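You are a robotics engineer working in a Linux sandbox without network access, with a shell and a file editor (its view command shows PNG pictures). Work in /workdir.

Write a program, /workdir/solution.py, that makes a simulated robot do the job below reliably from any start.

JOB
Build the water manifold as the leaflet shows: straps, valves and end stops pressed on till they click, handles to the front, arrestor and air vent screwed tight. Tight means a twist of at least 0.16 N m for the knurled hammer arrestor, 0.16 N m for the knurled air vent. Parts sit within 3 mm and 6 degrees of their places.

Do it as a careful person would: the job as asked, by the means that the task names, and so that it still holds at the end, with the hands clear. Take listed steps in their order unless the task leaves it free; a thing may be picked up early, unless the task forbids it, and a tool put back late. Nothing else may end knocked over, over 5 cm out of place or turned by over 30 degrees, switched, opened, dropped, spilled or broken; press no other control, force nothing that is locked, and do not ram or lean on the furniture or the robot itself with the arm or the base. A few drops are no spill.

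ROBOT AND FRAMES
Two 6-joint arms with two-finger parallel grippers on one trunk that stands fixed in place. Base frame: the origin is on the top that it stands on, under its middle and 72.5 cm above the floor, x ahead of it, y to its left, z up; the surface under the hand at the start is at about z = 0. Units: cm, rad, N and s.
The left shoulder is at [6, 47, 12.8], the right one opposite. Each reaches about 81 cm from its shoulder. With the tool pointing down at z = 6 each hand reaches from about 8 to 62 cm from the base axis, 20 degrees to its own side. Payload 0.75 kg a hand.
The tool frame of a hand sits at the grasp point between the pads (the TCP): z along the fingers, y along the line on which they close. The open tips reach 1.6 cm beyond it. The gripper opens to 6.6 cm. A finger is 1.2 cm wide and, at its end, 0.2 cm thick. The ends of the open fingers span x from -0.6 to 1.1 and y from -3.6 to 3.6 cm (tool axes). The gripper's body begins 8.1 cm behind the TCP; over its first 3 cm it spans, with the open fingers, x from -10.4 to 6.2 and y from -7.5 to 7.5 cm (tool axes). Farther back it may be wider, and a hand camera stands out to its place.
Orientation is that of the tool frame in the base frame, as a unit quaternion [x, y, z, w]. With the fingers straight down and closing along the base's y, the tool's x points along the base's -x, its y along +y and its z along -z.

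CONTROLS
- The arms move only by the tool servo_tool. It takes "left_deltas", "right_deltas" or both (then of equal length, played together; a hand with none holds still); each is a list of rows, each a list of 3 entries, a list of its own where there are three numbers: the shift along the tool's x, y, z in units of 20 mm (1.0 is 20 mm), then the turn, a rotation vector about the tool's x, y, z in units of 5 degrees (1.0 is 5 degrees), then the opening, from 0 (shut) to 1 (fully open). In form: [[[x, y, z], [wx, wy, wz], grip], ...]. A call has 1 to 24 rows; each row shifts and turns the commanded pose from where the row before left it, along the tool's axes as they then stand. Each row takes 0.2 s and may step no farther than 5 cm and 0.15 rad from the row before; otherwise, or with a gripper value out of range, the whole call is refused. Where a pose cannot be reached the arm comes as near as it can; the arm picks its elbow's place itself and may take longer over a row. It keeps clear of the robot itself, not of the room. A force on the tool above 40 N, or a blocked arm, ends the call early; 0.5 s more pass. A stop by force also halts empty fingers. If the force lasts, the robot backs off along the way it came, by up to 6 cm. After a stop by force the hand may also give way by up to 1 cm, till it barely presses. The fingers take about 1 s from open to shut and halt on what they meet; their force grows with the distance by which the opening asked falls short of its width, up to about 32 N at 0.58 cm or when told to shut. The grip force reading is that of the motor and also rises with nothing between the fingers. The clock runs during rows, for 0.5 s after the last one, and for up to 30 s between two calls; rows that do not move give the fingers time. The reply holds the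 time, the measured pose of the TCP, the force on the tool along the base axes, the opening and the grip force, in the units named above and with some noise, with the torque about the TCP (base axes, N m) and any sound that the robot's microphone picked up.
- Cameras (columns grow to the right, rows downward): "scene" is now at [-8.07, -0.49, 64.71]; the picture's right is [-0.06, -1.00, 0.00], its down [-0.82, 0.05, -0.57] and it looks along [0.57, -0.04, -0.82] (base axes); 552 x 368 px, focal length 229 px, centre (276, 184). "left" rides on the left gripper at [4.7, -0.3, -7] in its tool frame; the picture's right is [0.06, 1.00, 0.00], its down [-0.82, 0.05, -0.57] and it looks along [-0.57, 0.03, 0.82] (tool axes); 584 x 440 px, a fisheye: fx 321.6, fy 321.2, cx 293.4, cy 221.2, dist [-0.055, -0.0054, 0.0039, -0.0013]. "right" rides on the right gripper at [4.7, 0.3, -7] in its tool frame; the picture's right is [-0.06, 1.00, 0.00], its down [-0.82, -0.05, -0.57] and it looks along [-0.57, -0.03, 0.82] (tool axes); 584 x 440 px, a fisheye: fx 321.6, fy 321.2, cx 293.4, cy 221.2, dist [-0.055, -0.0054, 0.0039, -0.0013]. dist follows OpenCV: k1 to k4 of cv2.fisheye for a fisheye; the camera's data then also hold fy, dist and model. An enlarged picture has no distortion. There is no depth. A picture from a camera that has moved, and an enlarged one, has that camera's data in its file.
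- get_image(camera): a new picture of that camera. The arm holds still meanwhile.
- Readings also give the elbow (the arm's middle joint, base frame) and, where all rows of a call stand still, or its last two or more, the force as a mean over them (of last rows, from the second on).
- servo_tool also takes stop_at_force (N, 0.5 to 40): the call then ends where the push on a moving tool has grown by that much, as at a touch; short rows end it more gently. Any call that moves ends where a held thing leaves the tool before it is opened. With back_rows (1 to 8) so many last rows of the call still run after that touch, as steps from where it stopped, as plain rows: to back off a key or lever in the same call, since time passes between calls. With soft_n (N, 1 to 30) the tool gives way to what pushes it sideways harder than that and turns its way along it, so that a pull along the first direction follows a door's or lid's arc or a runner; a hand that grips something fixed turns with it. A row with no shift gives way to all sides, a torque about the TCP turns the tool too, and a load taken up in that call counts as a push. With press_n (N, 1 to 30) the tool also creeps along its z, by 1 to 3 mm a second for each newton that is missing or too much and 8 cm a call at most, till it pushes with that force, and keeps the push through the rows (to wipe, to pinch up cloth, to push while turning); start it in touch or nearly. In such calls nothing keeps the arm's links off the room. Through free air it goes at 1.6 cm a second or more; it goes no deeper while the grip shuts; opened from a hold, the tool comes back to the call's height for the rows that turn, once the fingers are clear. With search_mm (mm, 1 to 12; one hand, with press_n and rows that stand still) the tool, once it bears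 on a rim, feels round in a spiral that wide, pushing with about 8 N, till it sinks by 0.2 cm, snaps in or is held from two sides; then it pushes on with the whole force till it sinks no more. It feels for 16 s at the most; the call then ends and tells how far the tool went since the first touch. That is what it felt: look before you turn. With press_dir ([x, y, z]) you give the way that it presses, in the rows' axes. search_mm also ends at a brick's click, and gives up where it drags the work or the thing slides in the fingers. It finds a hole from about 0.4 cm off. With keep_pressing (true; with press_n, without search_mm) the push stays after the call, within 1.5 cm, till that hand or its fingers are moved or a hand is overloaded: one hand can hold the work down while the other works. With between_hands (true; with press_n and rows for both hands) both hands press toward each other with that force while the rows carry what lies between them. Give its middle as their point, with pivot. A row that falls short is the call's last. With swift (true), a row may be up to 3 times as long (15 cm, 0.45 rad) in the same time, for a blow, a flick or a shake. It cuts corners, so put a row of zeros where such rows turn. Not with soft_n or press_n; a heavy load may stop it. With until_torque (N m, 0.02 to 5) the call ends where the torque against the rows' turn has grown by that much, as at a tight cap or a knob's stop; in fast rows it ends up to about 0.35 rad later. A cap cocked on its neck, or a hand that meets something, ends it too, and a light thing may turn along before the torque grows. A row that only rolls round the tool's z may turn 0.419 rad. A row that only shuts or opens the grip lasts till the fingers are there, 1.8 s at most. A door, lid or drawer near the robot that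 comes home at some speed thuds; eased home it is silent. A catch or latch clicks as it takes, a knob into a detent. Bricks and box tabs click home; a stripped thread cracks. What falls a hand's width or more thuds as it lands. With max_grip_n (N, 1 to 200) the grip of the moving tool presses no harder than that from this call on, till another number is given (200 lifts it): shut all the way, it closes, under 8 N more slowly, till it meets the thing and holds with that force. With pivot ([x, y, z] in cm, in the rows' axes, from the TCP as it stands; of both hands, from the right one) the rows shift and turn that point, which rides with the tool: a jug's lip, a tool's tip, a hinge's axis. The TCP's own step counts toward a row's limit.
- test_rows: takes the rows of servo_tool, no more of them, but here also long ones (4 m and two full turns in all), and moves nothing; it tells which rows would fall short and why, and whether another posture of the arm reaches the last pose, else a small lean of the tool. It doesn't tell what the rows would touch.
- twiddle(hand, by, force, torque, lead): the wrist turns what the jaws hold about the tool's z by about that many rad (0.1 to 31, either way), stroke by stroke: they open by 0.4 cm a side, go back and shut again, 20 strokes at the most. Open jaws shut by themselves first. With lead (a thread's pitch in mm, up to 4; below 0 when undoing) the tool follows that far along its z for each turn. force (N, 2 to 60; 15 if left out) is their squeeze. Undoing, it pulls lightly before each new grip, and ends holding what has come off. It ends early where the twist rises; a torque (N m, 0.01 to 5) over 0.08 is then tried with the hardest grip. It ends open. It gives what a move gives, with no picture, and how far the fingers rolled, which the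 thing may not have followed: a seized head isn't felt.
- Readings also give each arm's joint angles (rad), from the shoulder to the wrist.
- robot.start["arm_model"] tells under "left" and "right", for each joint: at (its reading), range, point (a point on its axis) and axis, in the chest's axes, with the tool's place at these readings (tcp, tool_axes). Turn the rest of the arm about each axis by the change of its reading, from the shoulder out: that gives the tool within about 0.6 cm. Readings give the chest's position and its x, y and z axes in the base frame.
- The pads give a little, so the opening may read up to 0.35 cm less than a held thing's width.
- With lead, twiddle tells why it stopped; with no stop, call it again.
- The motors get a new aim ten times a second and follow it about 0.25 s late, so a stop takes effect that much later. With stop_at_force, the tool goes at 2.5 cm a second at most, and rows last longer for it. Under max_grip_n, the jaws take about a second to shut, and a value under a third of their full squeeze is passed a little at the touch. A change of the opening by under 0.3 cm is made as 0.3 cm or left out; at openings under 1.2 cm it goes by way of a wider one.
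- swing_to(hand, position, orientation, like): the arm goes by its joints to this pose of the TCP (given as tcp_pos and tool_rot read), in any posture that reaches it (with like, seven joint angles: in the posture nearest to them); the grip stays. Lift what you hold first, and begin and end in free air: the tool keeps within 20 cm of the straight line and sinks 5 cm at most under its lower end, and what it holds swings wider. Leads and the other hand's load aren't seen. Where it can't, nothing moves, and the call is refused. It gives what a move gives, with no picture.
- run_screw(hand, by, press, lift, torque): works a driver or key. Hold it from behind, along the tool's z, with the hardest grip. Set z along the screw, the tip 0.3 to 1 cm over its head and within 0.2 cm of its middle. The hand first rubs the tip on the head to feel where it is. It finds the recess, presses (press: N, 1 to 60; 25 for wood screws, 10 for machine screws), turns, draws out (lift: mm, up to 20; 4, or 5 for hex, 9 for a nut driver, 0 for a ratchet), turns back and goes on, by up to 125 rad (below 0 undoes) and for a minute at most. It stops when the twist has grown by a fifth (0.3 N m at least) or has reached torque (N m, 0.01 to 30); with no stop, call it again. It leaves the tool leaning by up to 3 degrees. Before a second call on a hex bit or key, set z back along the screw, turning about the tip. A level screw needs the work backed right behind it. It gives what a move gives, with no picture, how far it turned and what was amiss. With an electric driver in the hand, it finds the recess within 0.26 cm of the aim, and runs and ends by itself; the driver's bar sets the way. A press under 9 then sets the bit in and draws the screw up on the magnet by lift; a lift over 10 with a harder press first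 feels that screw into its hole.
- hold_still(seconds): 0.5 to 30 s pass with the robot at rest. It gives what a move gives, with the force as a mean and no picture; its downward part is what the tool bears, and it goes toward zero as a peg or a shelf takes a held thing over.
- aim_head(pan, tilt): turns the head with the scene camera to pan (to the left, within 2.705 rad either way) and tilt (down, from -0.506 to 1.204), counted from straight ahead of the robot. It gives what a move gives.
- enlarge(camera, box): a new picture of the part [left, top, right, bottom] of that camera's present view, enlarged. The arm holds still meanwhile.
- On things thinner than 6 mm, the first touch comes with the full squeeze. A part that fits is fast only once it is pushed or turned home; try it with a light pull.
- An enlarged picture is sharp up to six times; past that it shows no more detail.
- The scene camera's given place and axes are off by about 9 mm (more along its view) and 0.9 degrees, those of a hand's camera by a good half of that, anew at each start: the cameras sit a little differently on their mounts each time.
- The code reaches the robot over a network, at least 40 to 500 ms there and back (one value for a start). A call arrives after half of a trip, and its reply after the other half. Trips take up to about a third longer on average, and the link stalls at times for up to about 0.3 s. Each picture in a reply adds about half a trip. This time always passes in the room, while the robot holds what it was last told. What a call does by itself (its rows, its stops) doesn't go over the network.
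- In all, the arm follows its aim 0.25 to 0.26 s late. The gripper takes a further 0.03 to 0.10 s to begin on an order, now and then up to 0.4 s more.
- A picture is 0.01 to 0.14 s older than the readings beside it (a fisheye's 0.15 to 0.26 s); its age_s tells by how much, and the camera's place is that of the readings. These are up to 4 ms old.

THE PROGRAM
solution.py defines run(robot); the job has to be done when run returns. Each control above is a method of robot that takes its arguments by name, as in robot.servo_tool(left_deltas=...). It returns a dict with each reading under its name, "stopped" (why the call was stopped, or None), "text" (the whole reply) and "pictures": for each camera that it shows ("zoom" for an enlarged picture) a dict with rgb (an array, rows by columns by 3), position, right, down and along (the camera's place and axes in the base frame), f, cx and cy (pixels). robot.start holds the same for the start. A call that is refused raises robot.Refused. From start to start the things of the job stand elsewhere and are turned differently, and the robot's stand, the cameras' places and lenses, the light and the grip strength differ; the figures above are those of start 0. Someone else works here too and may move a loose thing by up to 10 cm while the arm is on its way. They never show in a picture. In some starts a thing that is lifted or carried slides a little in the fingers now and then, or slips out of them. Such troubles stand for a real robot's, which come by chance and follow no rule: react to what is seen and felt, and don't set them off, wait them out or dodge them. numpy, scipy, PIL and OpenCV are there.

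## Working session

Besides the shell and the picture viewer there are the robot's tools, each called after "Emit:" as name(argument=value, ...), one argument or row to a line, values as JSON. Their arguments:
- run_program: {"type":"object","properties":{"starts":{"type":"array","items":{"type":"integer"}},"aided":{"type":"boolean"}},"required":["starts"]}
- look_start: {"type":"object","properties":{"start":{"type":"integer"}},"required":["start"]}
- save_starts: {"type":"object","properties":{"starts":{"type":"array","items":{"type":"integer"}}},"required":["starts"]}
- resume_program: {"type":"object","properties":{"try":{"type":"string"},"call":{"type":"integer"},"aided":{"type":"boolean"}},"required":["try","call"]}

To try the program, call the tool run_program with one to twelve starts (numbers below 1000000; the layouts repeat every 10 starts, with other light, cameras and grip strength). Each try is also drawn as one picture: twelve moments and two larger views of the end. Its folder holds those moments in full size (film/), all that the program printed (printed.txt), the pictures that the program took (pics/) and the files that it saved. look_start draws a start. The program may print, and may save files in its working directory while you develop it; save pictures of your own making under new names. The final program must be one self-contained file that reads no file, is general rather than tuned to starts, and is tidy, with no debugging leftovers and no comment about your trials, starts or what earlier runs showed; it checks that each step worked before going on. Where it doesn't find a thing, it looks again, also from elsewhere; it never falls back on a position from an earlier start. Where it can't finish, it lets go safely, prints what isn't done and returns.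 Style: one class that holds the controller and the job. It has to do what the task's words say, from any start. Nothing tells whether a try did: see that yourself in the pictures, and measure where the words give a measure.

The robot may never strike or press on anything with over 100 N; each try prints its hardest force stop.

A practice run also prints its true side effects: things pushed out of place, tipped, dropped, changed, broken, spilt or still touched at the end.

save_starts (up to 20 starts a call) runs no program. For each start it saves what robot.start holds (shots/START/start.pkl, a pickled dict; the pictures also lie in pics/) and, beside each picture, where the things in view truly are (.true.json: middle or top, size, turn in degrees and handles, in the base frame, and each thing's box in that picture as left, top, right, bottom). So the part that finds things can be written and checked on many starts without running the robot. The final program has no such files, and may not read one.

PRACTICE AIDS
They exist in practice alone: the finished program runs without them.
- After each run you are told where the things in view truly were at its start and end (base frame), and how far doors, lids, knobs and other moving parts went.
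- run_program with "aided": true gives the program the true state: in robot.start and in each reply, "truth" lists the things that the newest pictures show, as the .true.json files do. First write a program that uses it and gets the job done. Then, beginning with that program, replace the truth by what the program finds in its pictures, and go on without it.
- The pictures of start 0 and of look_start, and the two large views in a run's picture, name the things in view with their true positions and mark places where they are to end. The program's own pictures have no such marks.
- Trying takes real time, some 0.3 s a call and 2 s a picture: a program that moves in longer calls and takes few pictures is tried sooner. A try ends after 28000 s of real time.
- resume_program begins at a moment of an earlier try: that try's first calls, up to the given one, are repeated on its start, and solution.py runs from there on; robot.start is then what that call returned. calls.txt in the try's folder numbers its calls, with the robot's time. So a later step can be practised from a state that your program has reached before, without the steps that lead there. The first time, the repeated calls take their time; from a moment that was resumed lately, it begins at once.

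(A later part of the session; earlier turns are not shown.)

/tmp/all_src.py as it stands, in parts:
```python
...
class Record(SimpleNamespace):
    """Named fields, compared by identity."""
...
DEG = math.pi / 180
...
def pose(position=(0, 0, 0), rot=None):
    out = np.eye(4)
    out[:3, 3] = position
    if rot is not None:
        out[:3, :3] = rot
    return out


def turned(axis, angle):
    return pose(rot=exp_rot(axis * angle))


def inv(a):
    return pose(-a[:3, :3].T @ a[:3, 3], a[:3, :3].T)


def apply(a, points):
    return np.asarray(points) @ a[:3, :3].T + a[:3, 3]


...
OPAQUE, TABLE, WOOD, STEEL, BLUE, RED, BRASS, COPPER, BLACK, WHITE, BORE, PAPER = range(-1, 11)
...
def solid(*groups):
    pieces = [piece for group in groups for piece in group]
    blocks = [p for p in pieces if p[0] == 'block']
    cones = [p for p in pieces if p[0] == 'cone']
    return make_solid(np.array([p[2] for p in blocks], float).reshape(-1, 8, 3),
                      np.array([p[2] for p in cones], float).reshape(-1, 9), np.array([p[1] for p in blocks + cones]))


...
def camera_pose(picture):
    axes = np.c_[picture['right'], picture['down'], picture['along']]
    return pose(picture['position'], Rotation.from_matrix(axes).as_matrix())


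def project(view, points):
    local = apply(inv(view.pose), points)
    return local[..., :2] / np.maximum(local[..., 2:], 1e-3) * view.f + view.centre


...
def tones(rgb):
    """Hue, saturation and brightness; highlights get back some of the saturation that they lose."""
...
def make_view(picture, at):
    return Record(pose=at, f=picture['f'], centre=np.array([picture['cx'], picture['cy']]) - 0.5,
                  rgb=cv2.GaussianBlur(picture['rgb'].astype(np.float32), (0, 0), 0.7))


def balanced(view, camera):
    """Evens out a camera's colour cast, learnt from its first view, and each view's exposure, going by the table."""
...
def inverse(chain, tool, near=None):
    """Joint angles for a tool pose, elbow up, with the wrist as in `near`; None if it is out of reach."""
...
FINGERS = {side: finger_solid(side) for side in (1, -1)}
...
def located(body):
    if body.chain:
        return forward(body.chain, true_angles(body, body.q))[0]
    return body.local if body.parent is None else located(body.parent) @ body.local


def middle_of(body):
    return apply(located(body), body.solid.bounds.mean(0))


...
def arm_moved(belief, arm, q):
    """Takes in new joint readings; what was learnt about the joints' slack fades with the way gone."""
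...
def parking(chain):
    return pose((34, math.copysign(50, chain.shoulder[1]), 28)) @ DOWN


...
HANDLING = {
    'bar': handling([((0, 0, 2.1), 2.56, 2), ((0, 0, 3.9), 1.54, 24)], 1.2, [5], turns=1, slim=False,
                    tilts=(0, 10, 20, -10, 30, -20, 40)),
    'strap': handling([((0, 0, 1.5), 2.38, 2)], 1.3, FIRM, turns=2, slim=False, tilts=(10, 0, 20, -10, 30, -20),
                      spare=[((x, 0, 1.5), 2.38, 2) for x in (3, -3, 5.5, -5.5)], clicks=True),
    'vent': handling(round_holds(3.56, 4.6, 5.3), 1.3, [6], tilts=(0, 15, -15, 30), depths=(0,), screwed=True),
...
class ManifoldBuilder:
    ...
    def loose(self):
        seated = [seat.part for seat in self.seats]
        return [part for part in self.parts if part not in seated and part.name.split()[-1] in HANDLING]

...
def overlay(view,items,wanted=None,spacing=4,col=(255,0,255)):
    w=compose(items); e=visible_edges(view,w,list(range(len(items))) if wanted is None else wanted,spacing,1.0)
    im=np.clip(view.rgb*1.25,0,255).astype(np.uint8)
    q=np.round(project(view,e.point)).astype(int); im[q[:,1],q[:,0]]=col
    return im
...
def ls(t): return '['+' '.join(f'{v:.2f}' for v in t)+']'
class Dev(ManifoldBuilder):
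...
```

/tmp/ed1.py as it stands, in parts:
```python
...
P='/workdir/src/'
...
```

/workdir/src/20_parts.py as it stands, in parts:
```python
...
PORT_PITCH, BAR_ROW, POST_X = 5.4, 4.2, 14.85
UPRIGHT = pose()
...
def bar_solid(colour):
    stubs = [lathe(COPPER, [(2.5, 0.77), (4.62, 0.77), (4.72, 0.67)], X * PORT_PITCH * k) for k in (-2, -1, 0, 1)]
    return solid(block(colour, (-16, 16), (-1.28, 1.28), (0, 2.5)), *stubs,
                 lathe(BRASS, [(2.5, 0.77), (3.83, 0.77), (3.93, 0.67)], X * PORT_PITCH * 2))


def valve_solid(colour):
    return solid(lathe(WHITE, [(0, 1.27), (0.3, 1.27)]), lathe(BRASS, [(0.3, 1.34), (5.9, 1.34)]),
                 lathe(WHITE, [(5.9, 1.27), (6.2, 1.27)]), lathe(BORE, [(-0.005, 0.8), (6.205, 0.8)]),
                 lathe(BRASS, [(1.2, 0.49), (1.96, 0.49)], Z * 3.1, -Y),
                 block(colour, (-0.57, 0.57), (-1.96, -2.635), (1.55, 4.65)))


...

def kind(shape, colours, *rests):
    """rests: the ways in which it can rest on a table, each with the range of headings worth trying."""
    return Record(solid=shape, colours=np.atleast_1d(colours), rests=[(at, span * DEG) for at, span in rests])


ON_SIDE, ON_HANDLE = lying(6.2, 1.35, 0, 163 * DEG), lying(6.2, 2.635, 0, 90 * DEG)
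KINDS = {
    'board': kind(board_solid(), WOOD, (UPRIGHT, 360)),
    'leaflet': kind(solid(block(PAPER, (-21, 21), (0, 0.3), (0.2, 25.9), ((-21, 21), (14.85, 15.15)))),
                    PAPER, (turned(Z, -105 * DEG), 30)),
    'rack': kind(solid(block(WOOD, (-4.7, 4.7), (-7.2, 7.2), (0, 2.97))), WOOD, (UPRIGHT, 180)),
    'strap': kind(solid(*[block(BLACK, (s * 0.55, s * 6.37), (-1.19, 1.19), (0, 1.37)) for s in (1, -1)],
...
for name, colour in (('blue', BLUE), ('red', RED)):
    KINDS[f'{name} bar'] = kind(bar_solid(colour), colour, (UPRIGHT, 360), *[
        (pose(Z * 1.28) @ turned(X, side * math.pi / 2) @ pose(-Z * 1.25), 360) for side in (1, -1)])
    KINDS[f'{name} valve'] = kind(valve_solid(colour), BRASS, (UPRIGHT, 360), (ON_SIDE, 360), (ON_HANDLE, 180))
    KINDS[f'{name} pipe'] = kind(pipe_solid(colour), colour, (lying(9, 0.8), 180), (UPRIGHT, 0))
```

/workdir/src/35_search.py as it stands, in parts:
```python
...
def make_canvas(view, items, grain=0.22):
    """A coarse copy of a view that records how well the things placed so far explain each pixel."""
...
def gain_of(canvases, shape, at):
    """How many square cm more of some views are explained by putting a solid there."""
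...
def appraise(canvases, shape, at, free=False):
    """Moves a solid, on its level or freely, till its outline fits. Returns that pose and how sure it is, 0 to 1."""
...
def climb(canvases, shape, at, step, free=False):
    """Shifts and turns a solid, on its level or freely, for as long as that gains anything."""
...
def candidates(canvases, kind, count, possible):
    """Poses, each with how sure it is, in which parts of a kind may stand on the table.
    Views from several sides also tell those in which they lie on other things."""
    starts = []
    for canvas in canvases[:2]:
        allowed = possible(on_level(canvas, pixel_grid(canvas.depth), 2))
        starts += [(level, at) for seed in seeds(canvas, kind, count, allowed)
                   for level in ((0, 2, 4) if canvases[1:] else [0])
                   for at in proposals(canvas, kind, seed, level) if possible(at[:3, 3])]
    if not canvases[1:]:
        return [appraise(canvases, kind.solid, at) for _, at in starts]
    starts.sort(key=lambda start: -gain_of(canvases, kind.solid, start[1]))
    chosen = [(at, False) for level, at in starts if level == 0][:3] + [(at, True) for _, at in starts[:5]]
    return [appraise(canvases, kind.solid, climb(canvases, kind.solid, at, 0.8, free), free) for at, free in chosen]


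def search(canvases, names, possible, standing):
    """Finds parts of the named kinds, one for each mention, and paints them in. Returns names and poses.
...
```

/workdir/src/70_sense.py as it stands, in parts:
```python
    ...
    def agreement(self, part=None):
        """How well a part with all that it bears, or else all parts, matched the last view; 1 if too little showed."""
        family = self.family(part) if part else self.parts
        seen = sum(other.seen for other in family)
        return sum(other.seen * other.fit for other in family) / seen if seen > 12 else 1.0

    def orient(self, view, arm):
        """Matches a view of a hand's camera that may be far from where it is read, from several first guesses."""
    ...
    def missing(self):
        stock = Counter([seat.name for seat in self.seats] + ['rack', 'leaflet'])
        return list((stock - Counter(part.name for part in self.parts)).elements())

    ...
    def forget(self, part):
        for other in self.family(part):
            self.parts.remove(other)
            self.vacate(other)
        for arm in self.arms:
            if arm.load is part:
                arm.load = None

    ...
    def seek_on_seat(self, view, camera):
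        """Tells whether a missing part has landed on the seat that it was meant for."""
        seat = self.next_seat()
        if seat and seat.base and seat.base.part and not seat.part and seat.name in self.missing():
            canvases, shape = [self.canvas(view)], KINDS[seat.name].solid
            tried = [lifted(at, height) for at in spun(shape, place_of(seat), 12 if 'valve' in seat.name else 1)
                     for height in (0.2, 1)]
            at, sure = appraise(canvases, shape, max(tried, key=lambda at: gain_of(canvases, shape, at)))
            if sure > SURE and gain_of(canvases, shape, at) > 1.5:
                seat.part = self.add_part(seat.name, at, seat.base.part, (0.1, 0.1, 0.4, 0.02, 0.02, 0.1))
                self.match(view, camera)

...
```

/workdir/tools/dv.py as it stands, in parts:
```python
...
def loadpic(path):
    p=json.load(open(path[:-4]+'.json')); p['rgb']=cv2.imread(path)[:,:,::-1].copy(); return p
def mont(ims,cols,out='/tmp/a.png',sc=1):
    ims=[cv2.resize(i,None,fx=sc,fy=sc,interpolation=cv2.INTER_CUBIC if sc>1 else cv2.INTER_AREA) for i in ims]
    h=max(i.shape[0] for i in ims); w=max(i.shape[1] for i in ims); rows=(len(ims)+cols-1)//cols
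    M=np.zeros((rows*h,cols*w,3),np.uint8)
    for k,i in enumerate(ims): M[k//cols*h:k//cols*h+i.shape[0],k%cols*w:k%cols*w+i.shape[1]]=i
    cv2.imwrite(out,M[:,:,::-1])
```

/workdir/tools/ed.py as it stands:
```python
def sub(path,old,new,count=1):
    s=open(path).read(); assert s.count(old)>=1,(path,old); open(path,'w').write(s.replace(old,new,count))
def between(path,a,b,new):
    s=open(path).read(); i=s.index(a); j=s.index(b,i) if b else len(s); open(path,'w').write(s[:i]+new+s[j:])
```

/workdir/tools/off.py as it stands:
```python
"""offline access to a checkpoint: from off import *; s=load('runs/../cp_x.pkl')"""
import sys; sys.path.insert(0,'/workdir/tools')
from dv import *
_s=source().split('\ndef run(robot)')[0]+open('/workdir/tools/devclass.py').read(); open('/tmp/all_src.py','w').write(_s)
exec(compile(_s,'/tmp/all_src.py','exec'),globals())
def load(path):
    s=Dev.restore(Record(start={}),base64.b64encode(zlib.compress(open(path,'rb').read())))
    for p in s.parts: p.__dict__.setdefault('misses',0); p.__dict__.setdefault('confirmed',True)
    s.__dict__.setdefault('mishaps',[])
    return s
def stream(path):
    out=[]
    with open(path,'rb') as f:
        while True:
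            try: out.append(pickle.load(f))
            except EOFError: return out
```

View /tmp/m.jpg

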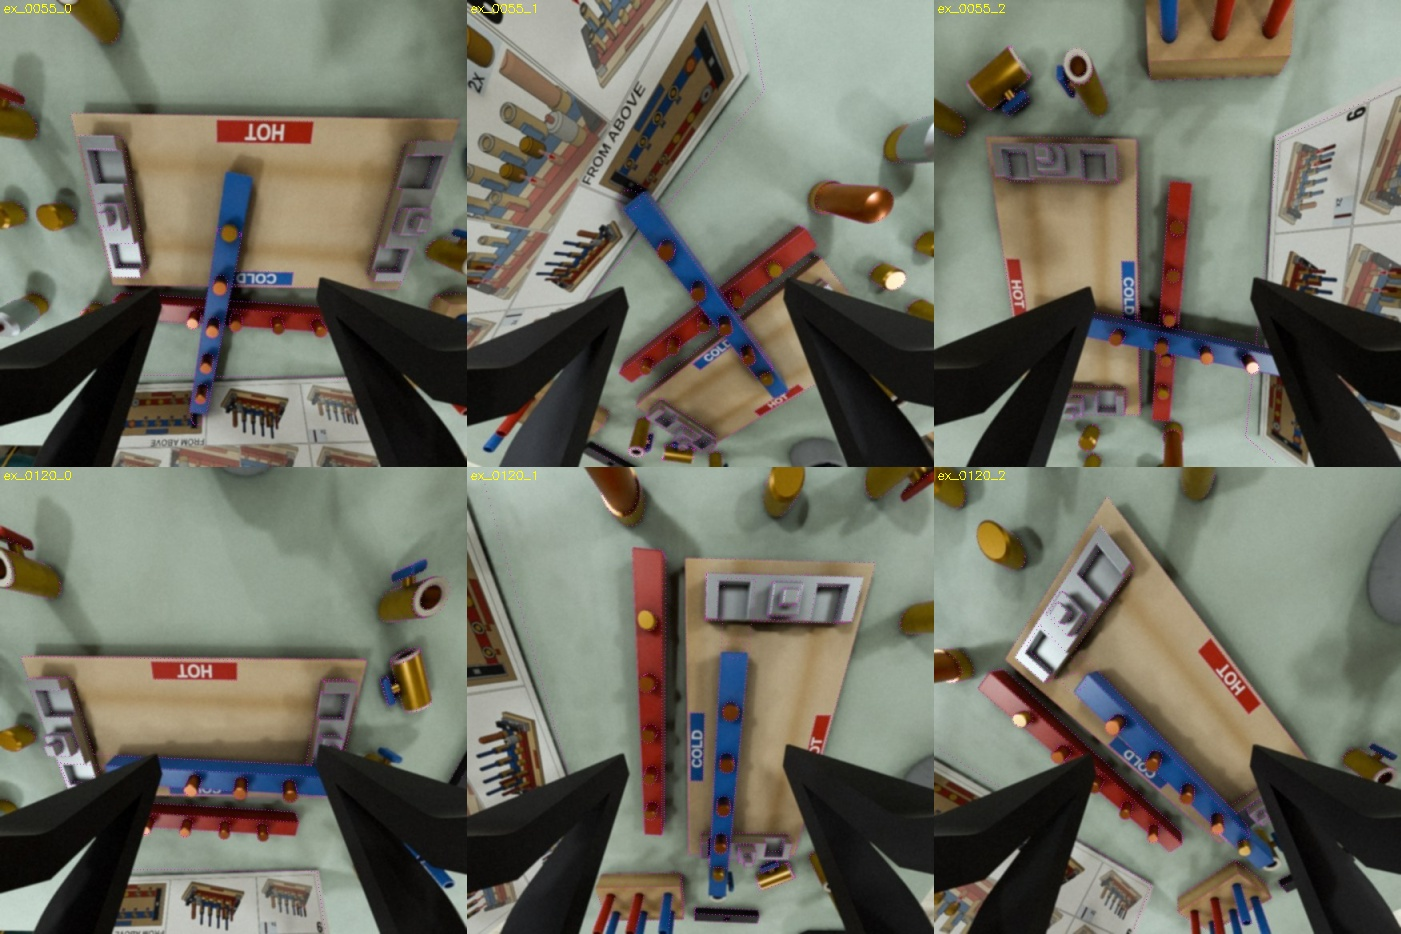

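```bash
cd /workdir && cat > tools/replay.py <<'E'
"""replay.py: make ex_*.pkl files from the recorded hand pictures of a run"""
import sys; sys.path.insert(0,'/workdir/tools')
from off import *
ST=pickle.load(open('/workdir/shots/0/start.pkl','rb')); S0=Dev(Record(start=ST))
def pictures(run):
    calls=[int(l.split()[0]) for l in open(run+'/calls.txt') if l.split()[-1] in('enlarge','get_image')]
    files=sorted([f for f in glob.glob(run+'/pics/*.png') if not os.path.basename(f).startswith('000')],key=lambda f:int(os.path.basename(f).split('_')[0]))
    assert len(calls)==len(files),(len(calls),len(files)); return dict(zip(calls,files))
def make(run,cp,name,calls,spot,out):
    s=load(f'{run}/{cp}.pkl'); P=pictures(run); views=[]
    for a in s.arms:
        if a.load: s.forget(a.load)
        arm_moved(s.belief,a,inverse(a.nominal,parking(a.nominal)))
    for p in list(s.loose()):
        if p.name==name and np.linalg.norm((middle_of(p)-spot)[:2])<5: s.forget(p)
    for c in calls:
        side=glob.glob(f'{run}/ov_{c:04d}_*')[0].split('_')[-1][:-4]; k=int(side=='right'); arm=s.arms[k]; pic=loadpic(P[c])
        arm_moved(s.belief,arm,inverse(arm.nominal,camera_pose(pic)@inv(S0.arms[k].camera.local))); arm.width=6.6
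        for f,sd in zip(arm.fingers,FINGERS): f.local=pose(Y*sd*3.3)
        v=balanced(make_view(pic,located(arm.camera)),arm.camera); s.orient(v,arm); print(c,side,round(s.agreement(),2)); views.append(v)
        arm_moved(s.belief,arm,inverse(arm.nominal,parking(arm.nominal)))
    pickle.dump(dict(spot=np.array(spot),missing=[name],parts=[(p.name,located(p),p in s.loose()) for p in s.parts],truth=None,
        views=[dict(pose=v.pose,f=v.f,centre=v.centre,robot=v.robot,rgb=cv2.imencode('.png',np.clip(v.rgb*200,0,65535).astype(np.uint16))[1]) for v in views]),open(out,'wb'))
if __name__=='__main__':
    os.makedirs('/workdir/ex',exist_ok=True); os.chdir('/workdir/ex'); R='/workdir/runs/035_start'
    make(R+'161','cp_01_73','blue bar',[48,50,52],(37,-2,0),'a_bar161.pkl')
    make(R+'169','cp_05_240','vent',[233,235,237],(28,-16,0),'b_vent169.pkl')
    make(R+'169','cp_09_532','blue valve',[419,421,490],(18.5,5,0),'c_trough169.pkl')
    make(R+'169','cp_20_1076','red pipe',[1066,1074,1085],(29,20,0),'d_pipe169.pkl')
E
cat > tools/ex.py <<'E'
"""ex.py files: run the free search on saved views"""
import sys; sys.path.insert(0,'/workdir/tools')
from off import *
def case(f,verbose=False):
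    D=pickle.load(open(f,'rb')); views=[]
    for d in D['views']:
        v=Record(**d); v.rgb=cv2.imdecode(d['rgb'],-1).astype(np.float32)/200; v.tone=tones(v.rgb); views.append(v)
    things=[(KINDS[n].solid,at) for n,at,_ in D['parts']]; names=[n for n in D['missing'] if n.split()[-1] in HANDLING]
    standing=[(KINDS[n].solid,at) for n,at,l in D['parts'] if l and HANDLING[n.split()[-1]].slim]
    C=[make_canvas(v,v.robot+things) for v in views]; possible=lambda p: np.linalg.norm((p-D['spot'])[...,:2],axis=-1)<17; t=time.time()
    mid=lambda n,at: ls(apply(at,KINDS[n].solid.bounds.mean(0)))+' z '+ls(at[:3,2])+' x '+ls(at[:3,0])
    if verbose:
        for n in set(names):
            for at,sure in candidates(C,KINDS[n],2,possible): print('    ',n,mid(n,at),f'gain {gain_of(C,KINDS[n].solid,at):.1f} sure {sure:.2f}')
    t=time.time(); found=search(C,names,possible,standing)
    print(f,names,f'{time.time()-t:.0f}s',*[f'\n  -> {n} {mid(n,at)}' for n,at in found],flush=True)
    ims=[]
    for v in views:
        im=overlay(v,[(KINDS[n].solid,at) for n,at in found]+things+v.robot,list(range(len(found))),3,(0,255,0)) if found else np.clip(v.rgb*1.25,0,255).astype(np.uint8)
        c=project(v,apply(found[0][1],KINDS[found[0][0]].solid.bounds.mean(0)) if found else D['spot']); r=190 if 'bar' in names[0] else 95
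        im=cv2.getRectSubPix(im,(2*r,2*r),tuple(map(float,c))); ims.append(cv2.resize(im,(380,380),interpolation=cv2.INTER_NEAREST))
    return ims+[ims[0]*0]*(3-len(ims))
if __name__=='__main__':
    os.chdir('/workdir'); v='-v' in sys.argv; F=[a for a in sys.argv[1:] if a.endswith('.pkl')]; out=([a for a in sys.argv[1:] if a.endswith('.png')] or ['/tmp/a.png'])[0]
    mont([im for f in F for im in case(f,v)],3 if len(F)<5 else 6,out,1 if len(F)<5 else 0.75)
E
python3 - <<'E'
import sys; sys.path.insert(0,'tools')
from ed import *
f='src/35_search.py'
sub(f,'''    chosen = [(at, False) for level, at in starts if level == 0][:3] + [(at, True) for _, at in starts[:5]]
    return [appraise(canvases, kind.solid, climb(canvases, kind.solid, at, 0.8, free), free) for at, free in chosen]
''','''    found = []
    for free in (False, True):
        for at in [at for level, at in starts if free or level == 0][:5 if free else 2]:
            at = climb(canvases, kind.solid, at, 0.8, free)
            at = max((at @ twin for twin in kind.twins), key=lambda other: gain_of(canvases, kind.solid, other))
            found.append(appraise(canvases, kind.solid, climb(canvases, kind.solid, at, 0.2, free), free))
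    return found
''')
f='src/20_parts.py'
sub(f,'''def kind(shape, colours, *rests):
    """rests: the ways in which it can rest on a table, each with the range of headings worth trying."""
    return Record(solid=shape, colours=np.atleast_1d(colours), rests=[(at, span * DEG) for at, span in rests])
''','''def kind(shape, colours, *rests, twins=(UPRIGHT,)):
    """rests: the ways in which it can rest on a table, each with the range of headings worth trying.
    twins: the poses, in its own frame, in which it looks much the same."""
    return Record(solid=shape, colours=np.atleast_1d(colours), rests=[(at, span * DEG) for at, span in rests],
                  twins=twins)
''')
between(f,"    KINDS[f'{name} bar']","    KINDS[f'{name} pipe']",'''    KINDS[f'{name} bar'] = kind(
        bar_solid(colour), colour, (UPRIGHT, 360),
        *[(pose(Z * 1.28) @ turned(X, side * math.pi / 2) @ pose(-Z * 1.25), 360) for side in (1, -1)],
        twins=[pose(X * PORT_PITCH * k) @ turned(Z, turn) for k in range(-2, 3) for turn in (0, math.pi)])
    KINDS[f'{name} valve'] = kind(valve_solid(colour), BRASS, (UPRIGHT, 360), (ON_SIDE, 360), (ON_HANDLE, 180))
''')
sub('src/70_sense.py',"        if seat and seat.base and seat.base.part and not seat.part and seat.name in self.missing():","        if seat and seat.base and seat.base.part and not seat.part and seat.name in self.missing() and 'bar' not in seat.name:")
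E
cd tools; OMP_NUM_THREADS=1 python3 replay.py; cp ../runs/036_start166/ex_0055.pkl ../ex/e_bar166.pkl; cp ../runs/036_start166/ex_0149.pkl ../ex/f_valve166.pkl
(OMP_NUM_THREADS=1 python3 ex.py -v ex/e_bar166.pkl ex/a_bar161.pkl /tmp/b.png > /tmp/o1.txt 2>&1 &); OMP_NUM_THREADS=1 python3 ex.py -v ex/b_vent169.pkl ex/c_trough169.pkl ex/d_pipe169.pkl ex/f_valve166.pkl; sleep 25; cat /tmp/o1.txt
```

```text
48 right 0.74
50 right 0.73
52 right 0.77Traceback (most recent call last):
  File "/workdir/tools/replay.py", line 27, in <module>
    make(R+'169','cp_05_240','vent',[233,235,237],(28,-16,0),'b_vent169.pkl')
    ~~~~^^^^^^^^^^^^^^^^^^^^^^^^^^^^^^^^^^^^^^^^^^^^^^^^^^^^^^^^^^^^^^^^^^^^^
  File "/workdir/tools/replay.py", line 17, in make
    side=glob.glob(f'{run}/ov_{c:04d}_*')[0].split('_')[-1][:-4]; k=int(side=='right'); arm=s.arms[k]; pic=loadpic(P[c])
         ~~~~~~~~~~~~~~~~~~~~~~~~~~~~~~~~^^^
IndexError: list index out of range
Traceback (most recent call last):
  File "/workdir/tools/ex.py", line 25, in <module>
    mont([im for f in F for im in case(f,v)],3 if len(F)<5 else 6,out,1 if len(F)<5 else 0.75)
                                  ~~~~^^^^^
  File "/workdir/tools/ex.py", line 5, in case
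    D=pickle.load(open(f,'rb')); views=[]
                  ~~~~^^^^^^^^
FileNotFoundError: [Errno 2] No such file or directory: 'ex/b_vent169.pkl'
```

```bash
cd /workdir && grep -E "^\[(22[89]|23[0-9]|25[0-2]|41[7-9]|42[01]|48[4-9]|490|106[4-9]|107[0-4]|108[3-5]) .*INSPECT" runs/035_start169/log.txt; ls runs/035_start169/ov_{023*,025[02]*,0419*,0421*,0488*,0490*,106[6-9]*,107[0-4]*,1085*} | xargs -n1 basename | tr '\n' ' '; cat /tmp/o1.txt
```

```text
[228 470s] INSPECT [12.46 -15.95 0.00] 0
[230 480s] INSPECT [10.00 -11.00 0.00] 0
[232 486s] INSPECT [10.00 -32.00 0.00] 0
[234 490s] INSPECT [28.00 -11.00 0.00] 0
[250 533s] INSPECT [28.00 -11.00 0.00] 0
[417 872s] INSPECT [21.49 2.63 1.80] 0
[419 888s] INSPECT [21.49 2.59 0.00] 0
[484 1073s] INSPECT [38.19 41.21 1.18] 0
[486 1083s] INSPECT [18.35 5.17 1.18] 0
[488 1088s] INSPECT [18.27 5.12 0.00] 0
[1064 2506s] INSPECT [29.07 19.54 4.92] 0
[1066 2521s] INSPECT [12.65 5.73 0.00] 0
[1069 2541s] INSPECT [10.00 11.00 0.00] 0
[1071 2545s] INSPECT [28.00 11.00 0.00] 0
[1083 2573s] INSPECT [29.00 19.68 4.94] 0
ov_0230_right.jpg ov_0232_right.jpg ov_0234_right.jpg ov_0237_right.jpg ov_0250_right.jpg ov_0252_right.jpg ov_0419_left.jpg ov_0421_left.jpg ov_0488_left.jpg ov_0490_left.jpg ov_1066_left.jpg ov_1069_left.jpg ov_1071_left.jpg ov_1074_left.jpg ov_1085_left.jpg 
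```

```bash
cd /workdir/tools && sed -i "s/\[233,235,237\]/[237,230,252]/; s/^    make(R+'161'/    0 and make(R+'161'/" replay.py && OMP_NUM_THREADS=1 python3 replay.py; OMP_NUM_THREADS=1 python3 ex.py -v ex/b_vent169.pkl ex/c_trough169.pkl ex/d_pipe169.pkl ex/f_valve166.pkl; cat /tmp/o1.txt
```

```text
237 right 0.73
230 right 0.78
252 right 0.74
419 left 0.59
421 left 0.57
490 left 0.65
1066 left 0.67
1074 left 0.67
1085 left 0.68
     vent [26.81 -18.31 1.80] z [0.22 -0.98 0.00] x [0.00 -0.00 -1.00] gain 3.1 sure 0.58
     vent [28.73 -16.25 1.80] z [0.97 -0.26 0.00] x [0.00 -0.00 -1.00] gain 2.8 sure 0.73
     vent [27.25 -19.16 -0.86] z [0.15 -0.98 0.13] x [-0.17 -0.15 -0.97] gain 4.4 sure 0.40
     vent [26.54 -17.53 2.72] z [0.36 -0.90 -0.25] x [0.21 0.34 -0.92] gain 2.8 sure 0.54
     vent [28.34 -16.31 0.22] z [0.88 -0.28 -0.38] x [-0.04 0.76 -0.65] gain 3.4 sure 0.88
     vent [26.06 -17.28 4.32] z [0.34 -0.91 -0.24] x [-0.37 0.11 -0.92] gain 2.7 sure 0.58
     vent [27.76 -15.87 2.40] z [0.90 -0.27 -0.35] x [-0.41 -0.23 -0.88] gain 3.4 sure 0.75
ex/b_vent169.pkl ['vent'] 2s 
  -> vent [28.34 -16.31 0.22] z [0.88 -0.28 -0.38] x [-0.04 0.76 -0.65]
     blue valve [19.45 5.38 1.18] z [0.01 -1.00 0.00] x [0.29 0.00 0.96] gain 7.0 sure 0.00
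     blue valve [18.19 5.37 1.18] z [-0.01 1.00 0.00] x [-0.29 -0.00 0.96] gain 7.0 sure 0.00
     blue valve [17.56 5.13 2.61] z [0.05 0.97 0.22] x [0.25 -0.23 0.94] gain 7.3 sure 0.47
     blue valve [17.54 5.14 2.68] z [0.05 0.97 0.25] x [0.26 -0.26 0.93] gain 7.0 sure 0.45
     blue valve [17.85 5.20 2.41] z [-0.11 0.99 -0.00] x [-0.26 -0.02 0.97] gain 7.7 sure 0.46
     blue valve [17.57 5.14 2.01] z [-0.08 1.00 0.00] x [0.24 0.02 0.97] gain 7.3 sure 0.59
     blue valve [19.45 5.38 1.18] z [0.01 -1.00 0.00] x [0.09 0.00 1.00] gain 7.1 sure 0.00
ex/c_trough169.pkl ['blue valve'] 4s
     red pipe [27.90 19.19 4.50] z [0.00 0.00 1.00] x [0.23 0.97 0.00] gain 1.4 sure 0.63
     red pipe [28.08 19.36 4.50] z [0.00 0.00 1.00] x [-0.08 1.00 0.00] gain 1.3 sure 0.64
     red pipe [27.36 18.69 7.05] z [-0.02 -0.03 1.00] x [-0.55 0.83 0.02] gain 1.5 sure 0.62
     red pipe [27.49 18.77 6.73] z [-0.01 -0.03 1.00] x [0.71 0.70 0.03] gain 1.5 sure 0.59
     red pipe [27.70 18.95 4.33] z [0.12 0.13 0.99] x [0.04 0.99 -0.13] gain 1.9 sure 0.71
     red pipe [27.75 18.98 4.29] z [0.10 0.12 0.99] x [-0.08 0.99 -0.11] gain 1.9 sure 0.72
     red pipe [27.31 18.57 7.26] z [-0.02 -0.04 1.00] x [-0.26 -0.97 -0.04] gain 1.5 sure 0.64
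ex/d_pipe169.pkl ['red pipe'] 3s 
  -> red pipe [27.75 18.98 4.29] z [0.10 0.12 0.99] x [-0.08 0.99 -0.11]
     blue valve [30.82 17.20 3.10] z [0.00 0.00 1.00] x [0.92 0.39 0.00] gain 2.7 sure 0.59
     blue valve [29.95 17.77 3.10] z [0.00 0.00 1.00] x [-0.02 -1.00 0.00] gain 2.3 sure 0.63
     blue valve [31.01 16.87 3.28] z [-0.08 0.13 0.99] x [0.91 0.42 0.02] gain 4.3 sure 0.69
     blue valve [30.11 17.49 3.16] z [-0.08 0.14 0.99] x [-0.15 -0.98 0.13] gain 4.4 sure 0.88
     blue valve [30.70 16.78 3.29] z [-0.08 0.14 0.99] x [0.99 -0.08 0.09] gain 4.3 sure 0.62
     blue valve [30.36 16.89 3.25] z [-0.08 0.14 0.99] x [0.79 -0.59 0.15] gain 3.4 sure 0.58
     blue valve [29.84 8.45 1.38] z [-0.93 -0.17 0.33] x [0.37 -0.33 0.87] gain 0.0 sure 0.00
ex/f_valve166.pkl ['blue valve'] 4s 
  -> blue valve [30.11 17.49 3.16] z [-0.08 0.14 0.99] x [-0.15 -0.98 0.13]
     blue bar [37.63 -9.12 1.28] z [0.18 0.98 0.00] x [0.98 -0.18 0.00] gain 12.5 sure 0.33
     blue bar [40.92 -10.92 2.36] z [0.00 0.00 1.00] x [-0.98 0.18 0.00] gain 8.5 sure 0.33
     blue bar [39.03 -9.48 3.93] z [0.19 0.98 0.04] x [0.98 -0.19 0.03] gain 16.4 sure 0.50
     blue bar [44.99 -12.89 4.13] z [-0.19 -0.98 -0.05] x [-0.98 0.19 -0.03] gain 10.7 sure 0.56
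     blue bar [38.88 -10.62 5.01] z [-0.03 -0.01 1.00] x [-0.98 0.19 -0.03] gain 33.5 sure 0.89
     blue bar [38.87 -10.61 5.03] z [-0.03 -0.01 1.00] x [-0.98 0.19 -0.03] gain 33.4 sure 0.89
     blue bar [44.70 -12.83 4.01] z [-0.19 -0.98 -0.02] x [-0.98 0.19 -0.02] gain 12.8 sure 0.48
     red bar [39.71 -7.92 2.36] z [0.00 0.00 1.00] x [-0.08 -1.00 0.00] gain 46.8 sure 0.91
     red bar [39.71 -7.92 2.36] z [0.00 0.00 1.00] x [-0.08 -1.00 0.00] gain 46.9 sure 0.92
     red bar [39.71 -7.92 2.37] z [0.00 0.00 1.00] x [-0.08 -1.00 0.00] gain 46.8 sure 0.88
     red bar [39.71 -7.91 2.37] z [0.00 0.00 1.00] x [-0.08 -1.00 0.00] gain 46.9 sure 0.89
     red bar [39.71 -7.92 2.36] z [0.00 0.00 1.00] x [-0.08 -1.00 0.00] gain 46.8 sure 0.88
     red bar [39.71 -7.91 2.37] z [0.00 0.00 1.00] x [-0.08 -1.00 0.00] gain 46.9 sure 0.89
     red bar [39.71 -7.92 2.36] z [0.01 0.00 1.00] x [-0.08 -1.00 0.00] gain 46.3 sure 0.88
ex/e_bar166.pkl ['blue bar', 'red bar'] 21s 
  -> red bar [39.71 -7.92 2.36] z [0.00 0.00 1.00] x [-0.08 -1.00 0.00] 
  -> blue bar [38.88 -10.62 5.01] z [-0.03 -0.01 1.00] x [-0.98 0.19 -0.03]
     blue bar [37.36 -2.24 1.28] z [-1.00 -0.04 0.00] x [0.04 -1.00 0.00] gain 57.2 sure 0.54
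     blue bar [37.36 -2.23 1.28] z [-1.00 -0.04 0.00] x [0.04 -1.00 0.00] gain 58.2 sure 0.54
     blue bar [37.34 -2.26 2.07] z [-0.87 -0.05 0.49] x [0.05 -1.00 -0.02] gain 63.2 sure 0.64
     blue bar [37.33 -2.27 2.16] z [-0.86 -0.04 0.51] x [0.04 -1.00 -0.01] gain 63.6 sure 0.78
     blue bar [37.35 -2.25 2.08] z [-0.86 -0.04 0.50] x [0.04 -1.00 -0.01] gain 63.6 sure 0.69
     blue bar [37.33 -2.30 2.07] z [-0.87 -0.05 0.49] x [0.04 -1.00 -0.02] gain 64.3 sure 0.64
     blue bar [37.31 -2.27 2.14] z [-0.86 -0.04 0.51] x [0.04 -1.00 -0.01] gain 64.5 sure 0.72
ex/a_bar161.pkl ['blue bar'] 10s 
  -> blue bar [37.33 -2.27 2.16] z [-0.86 -0.04 0.51] x [0.04 -1.00 -0.01]
```

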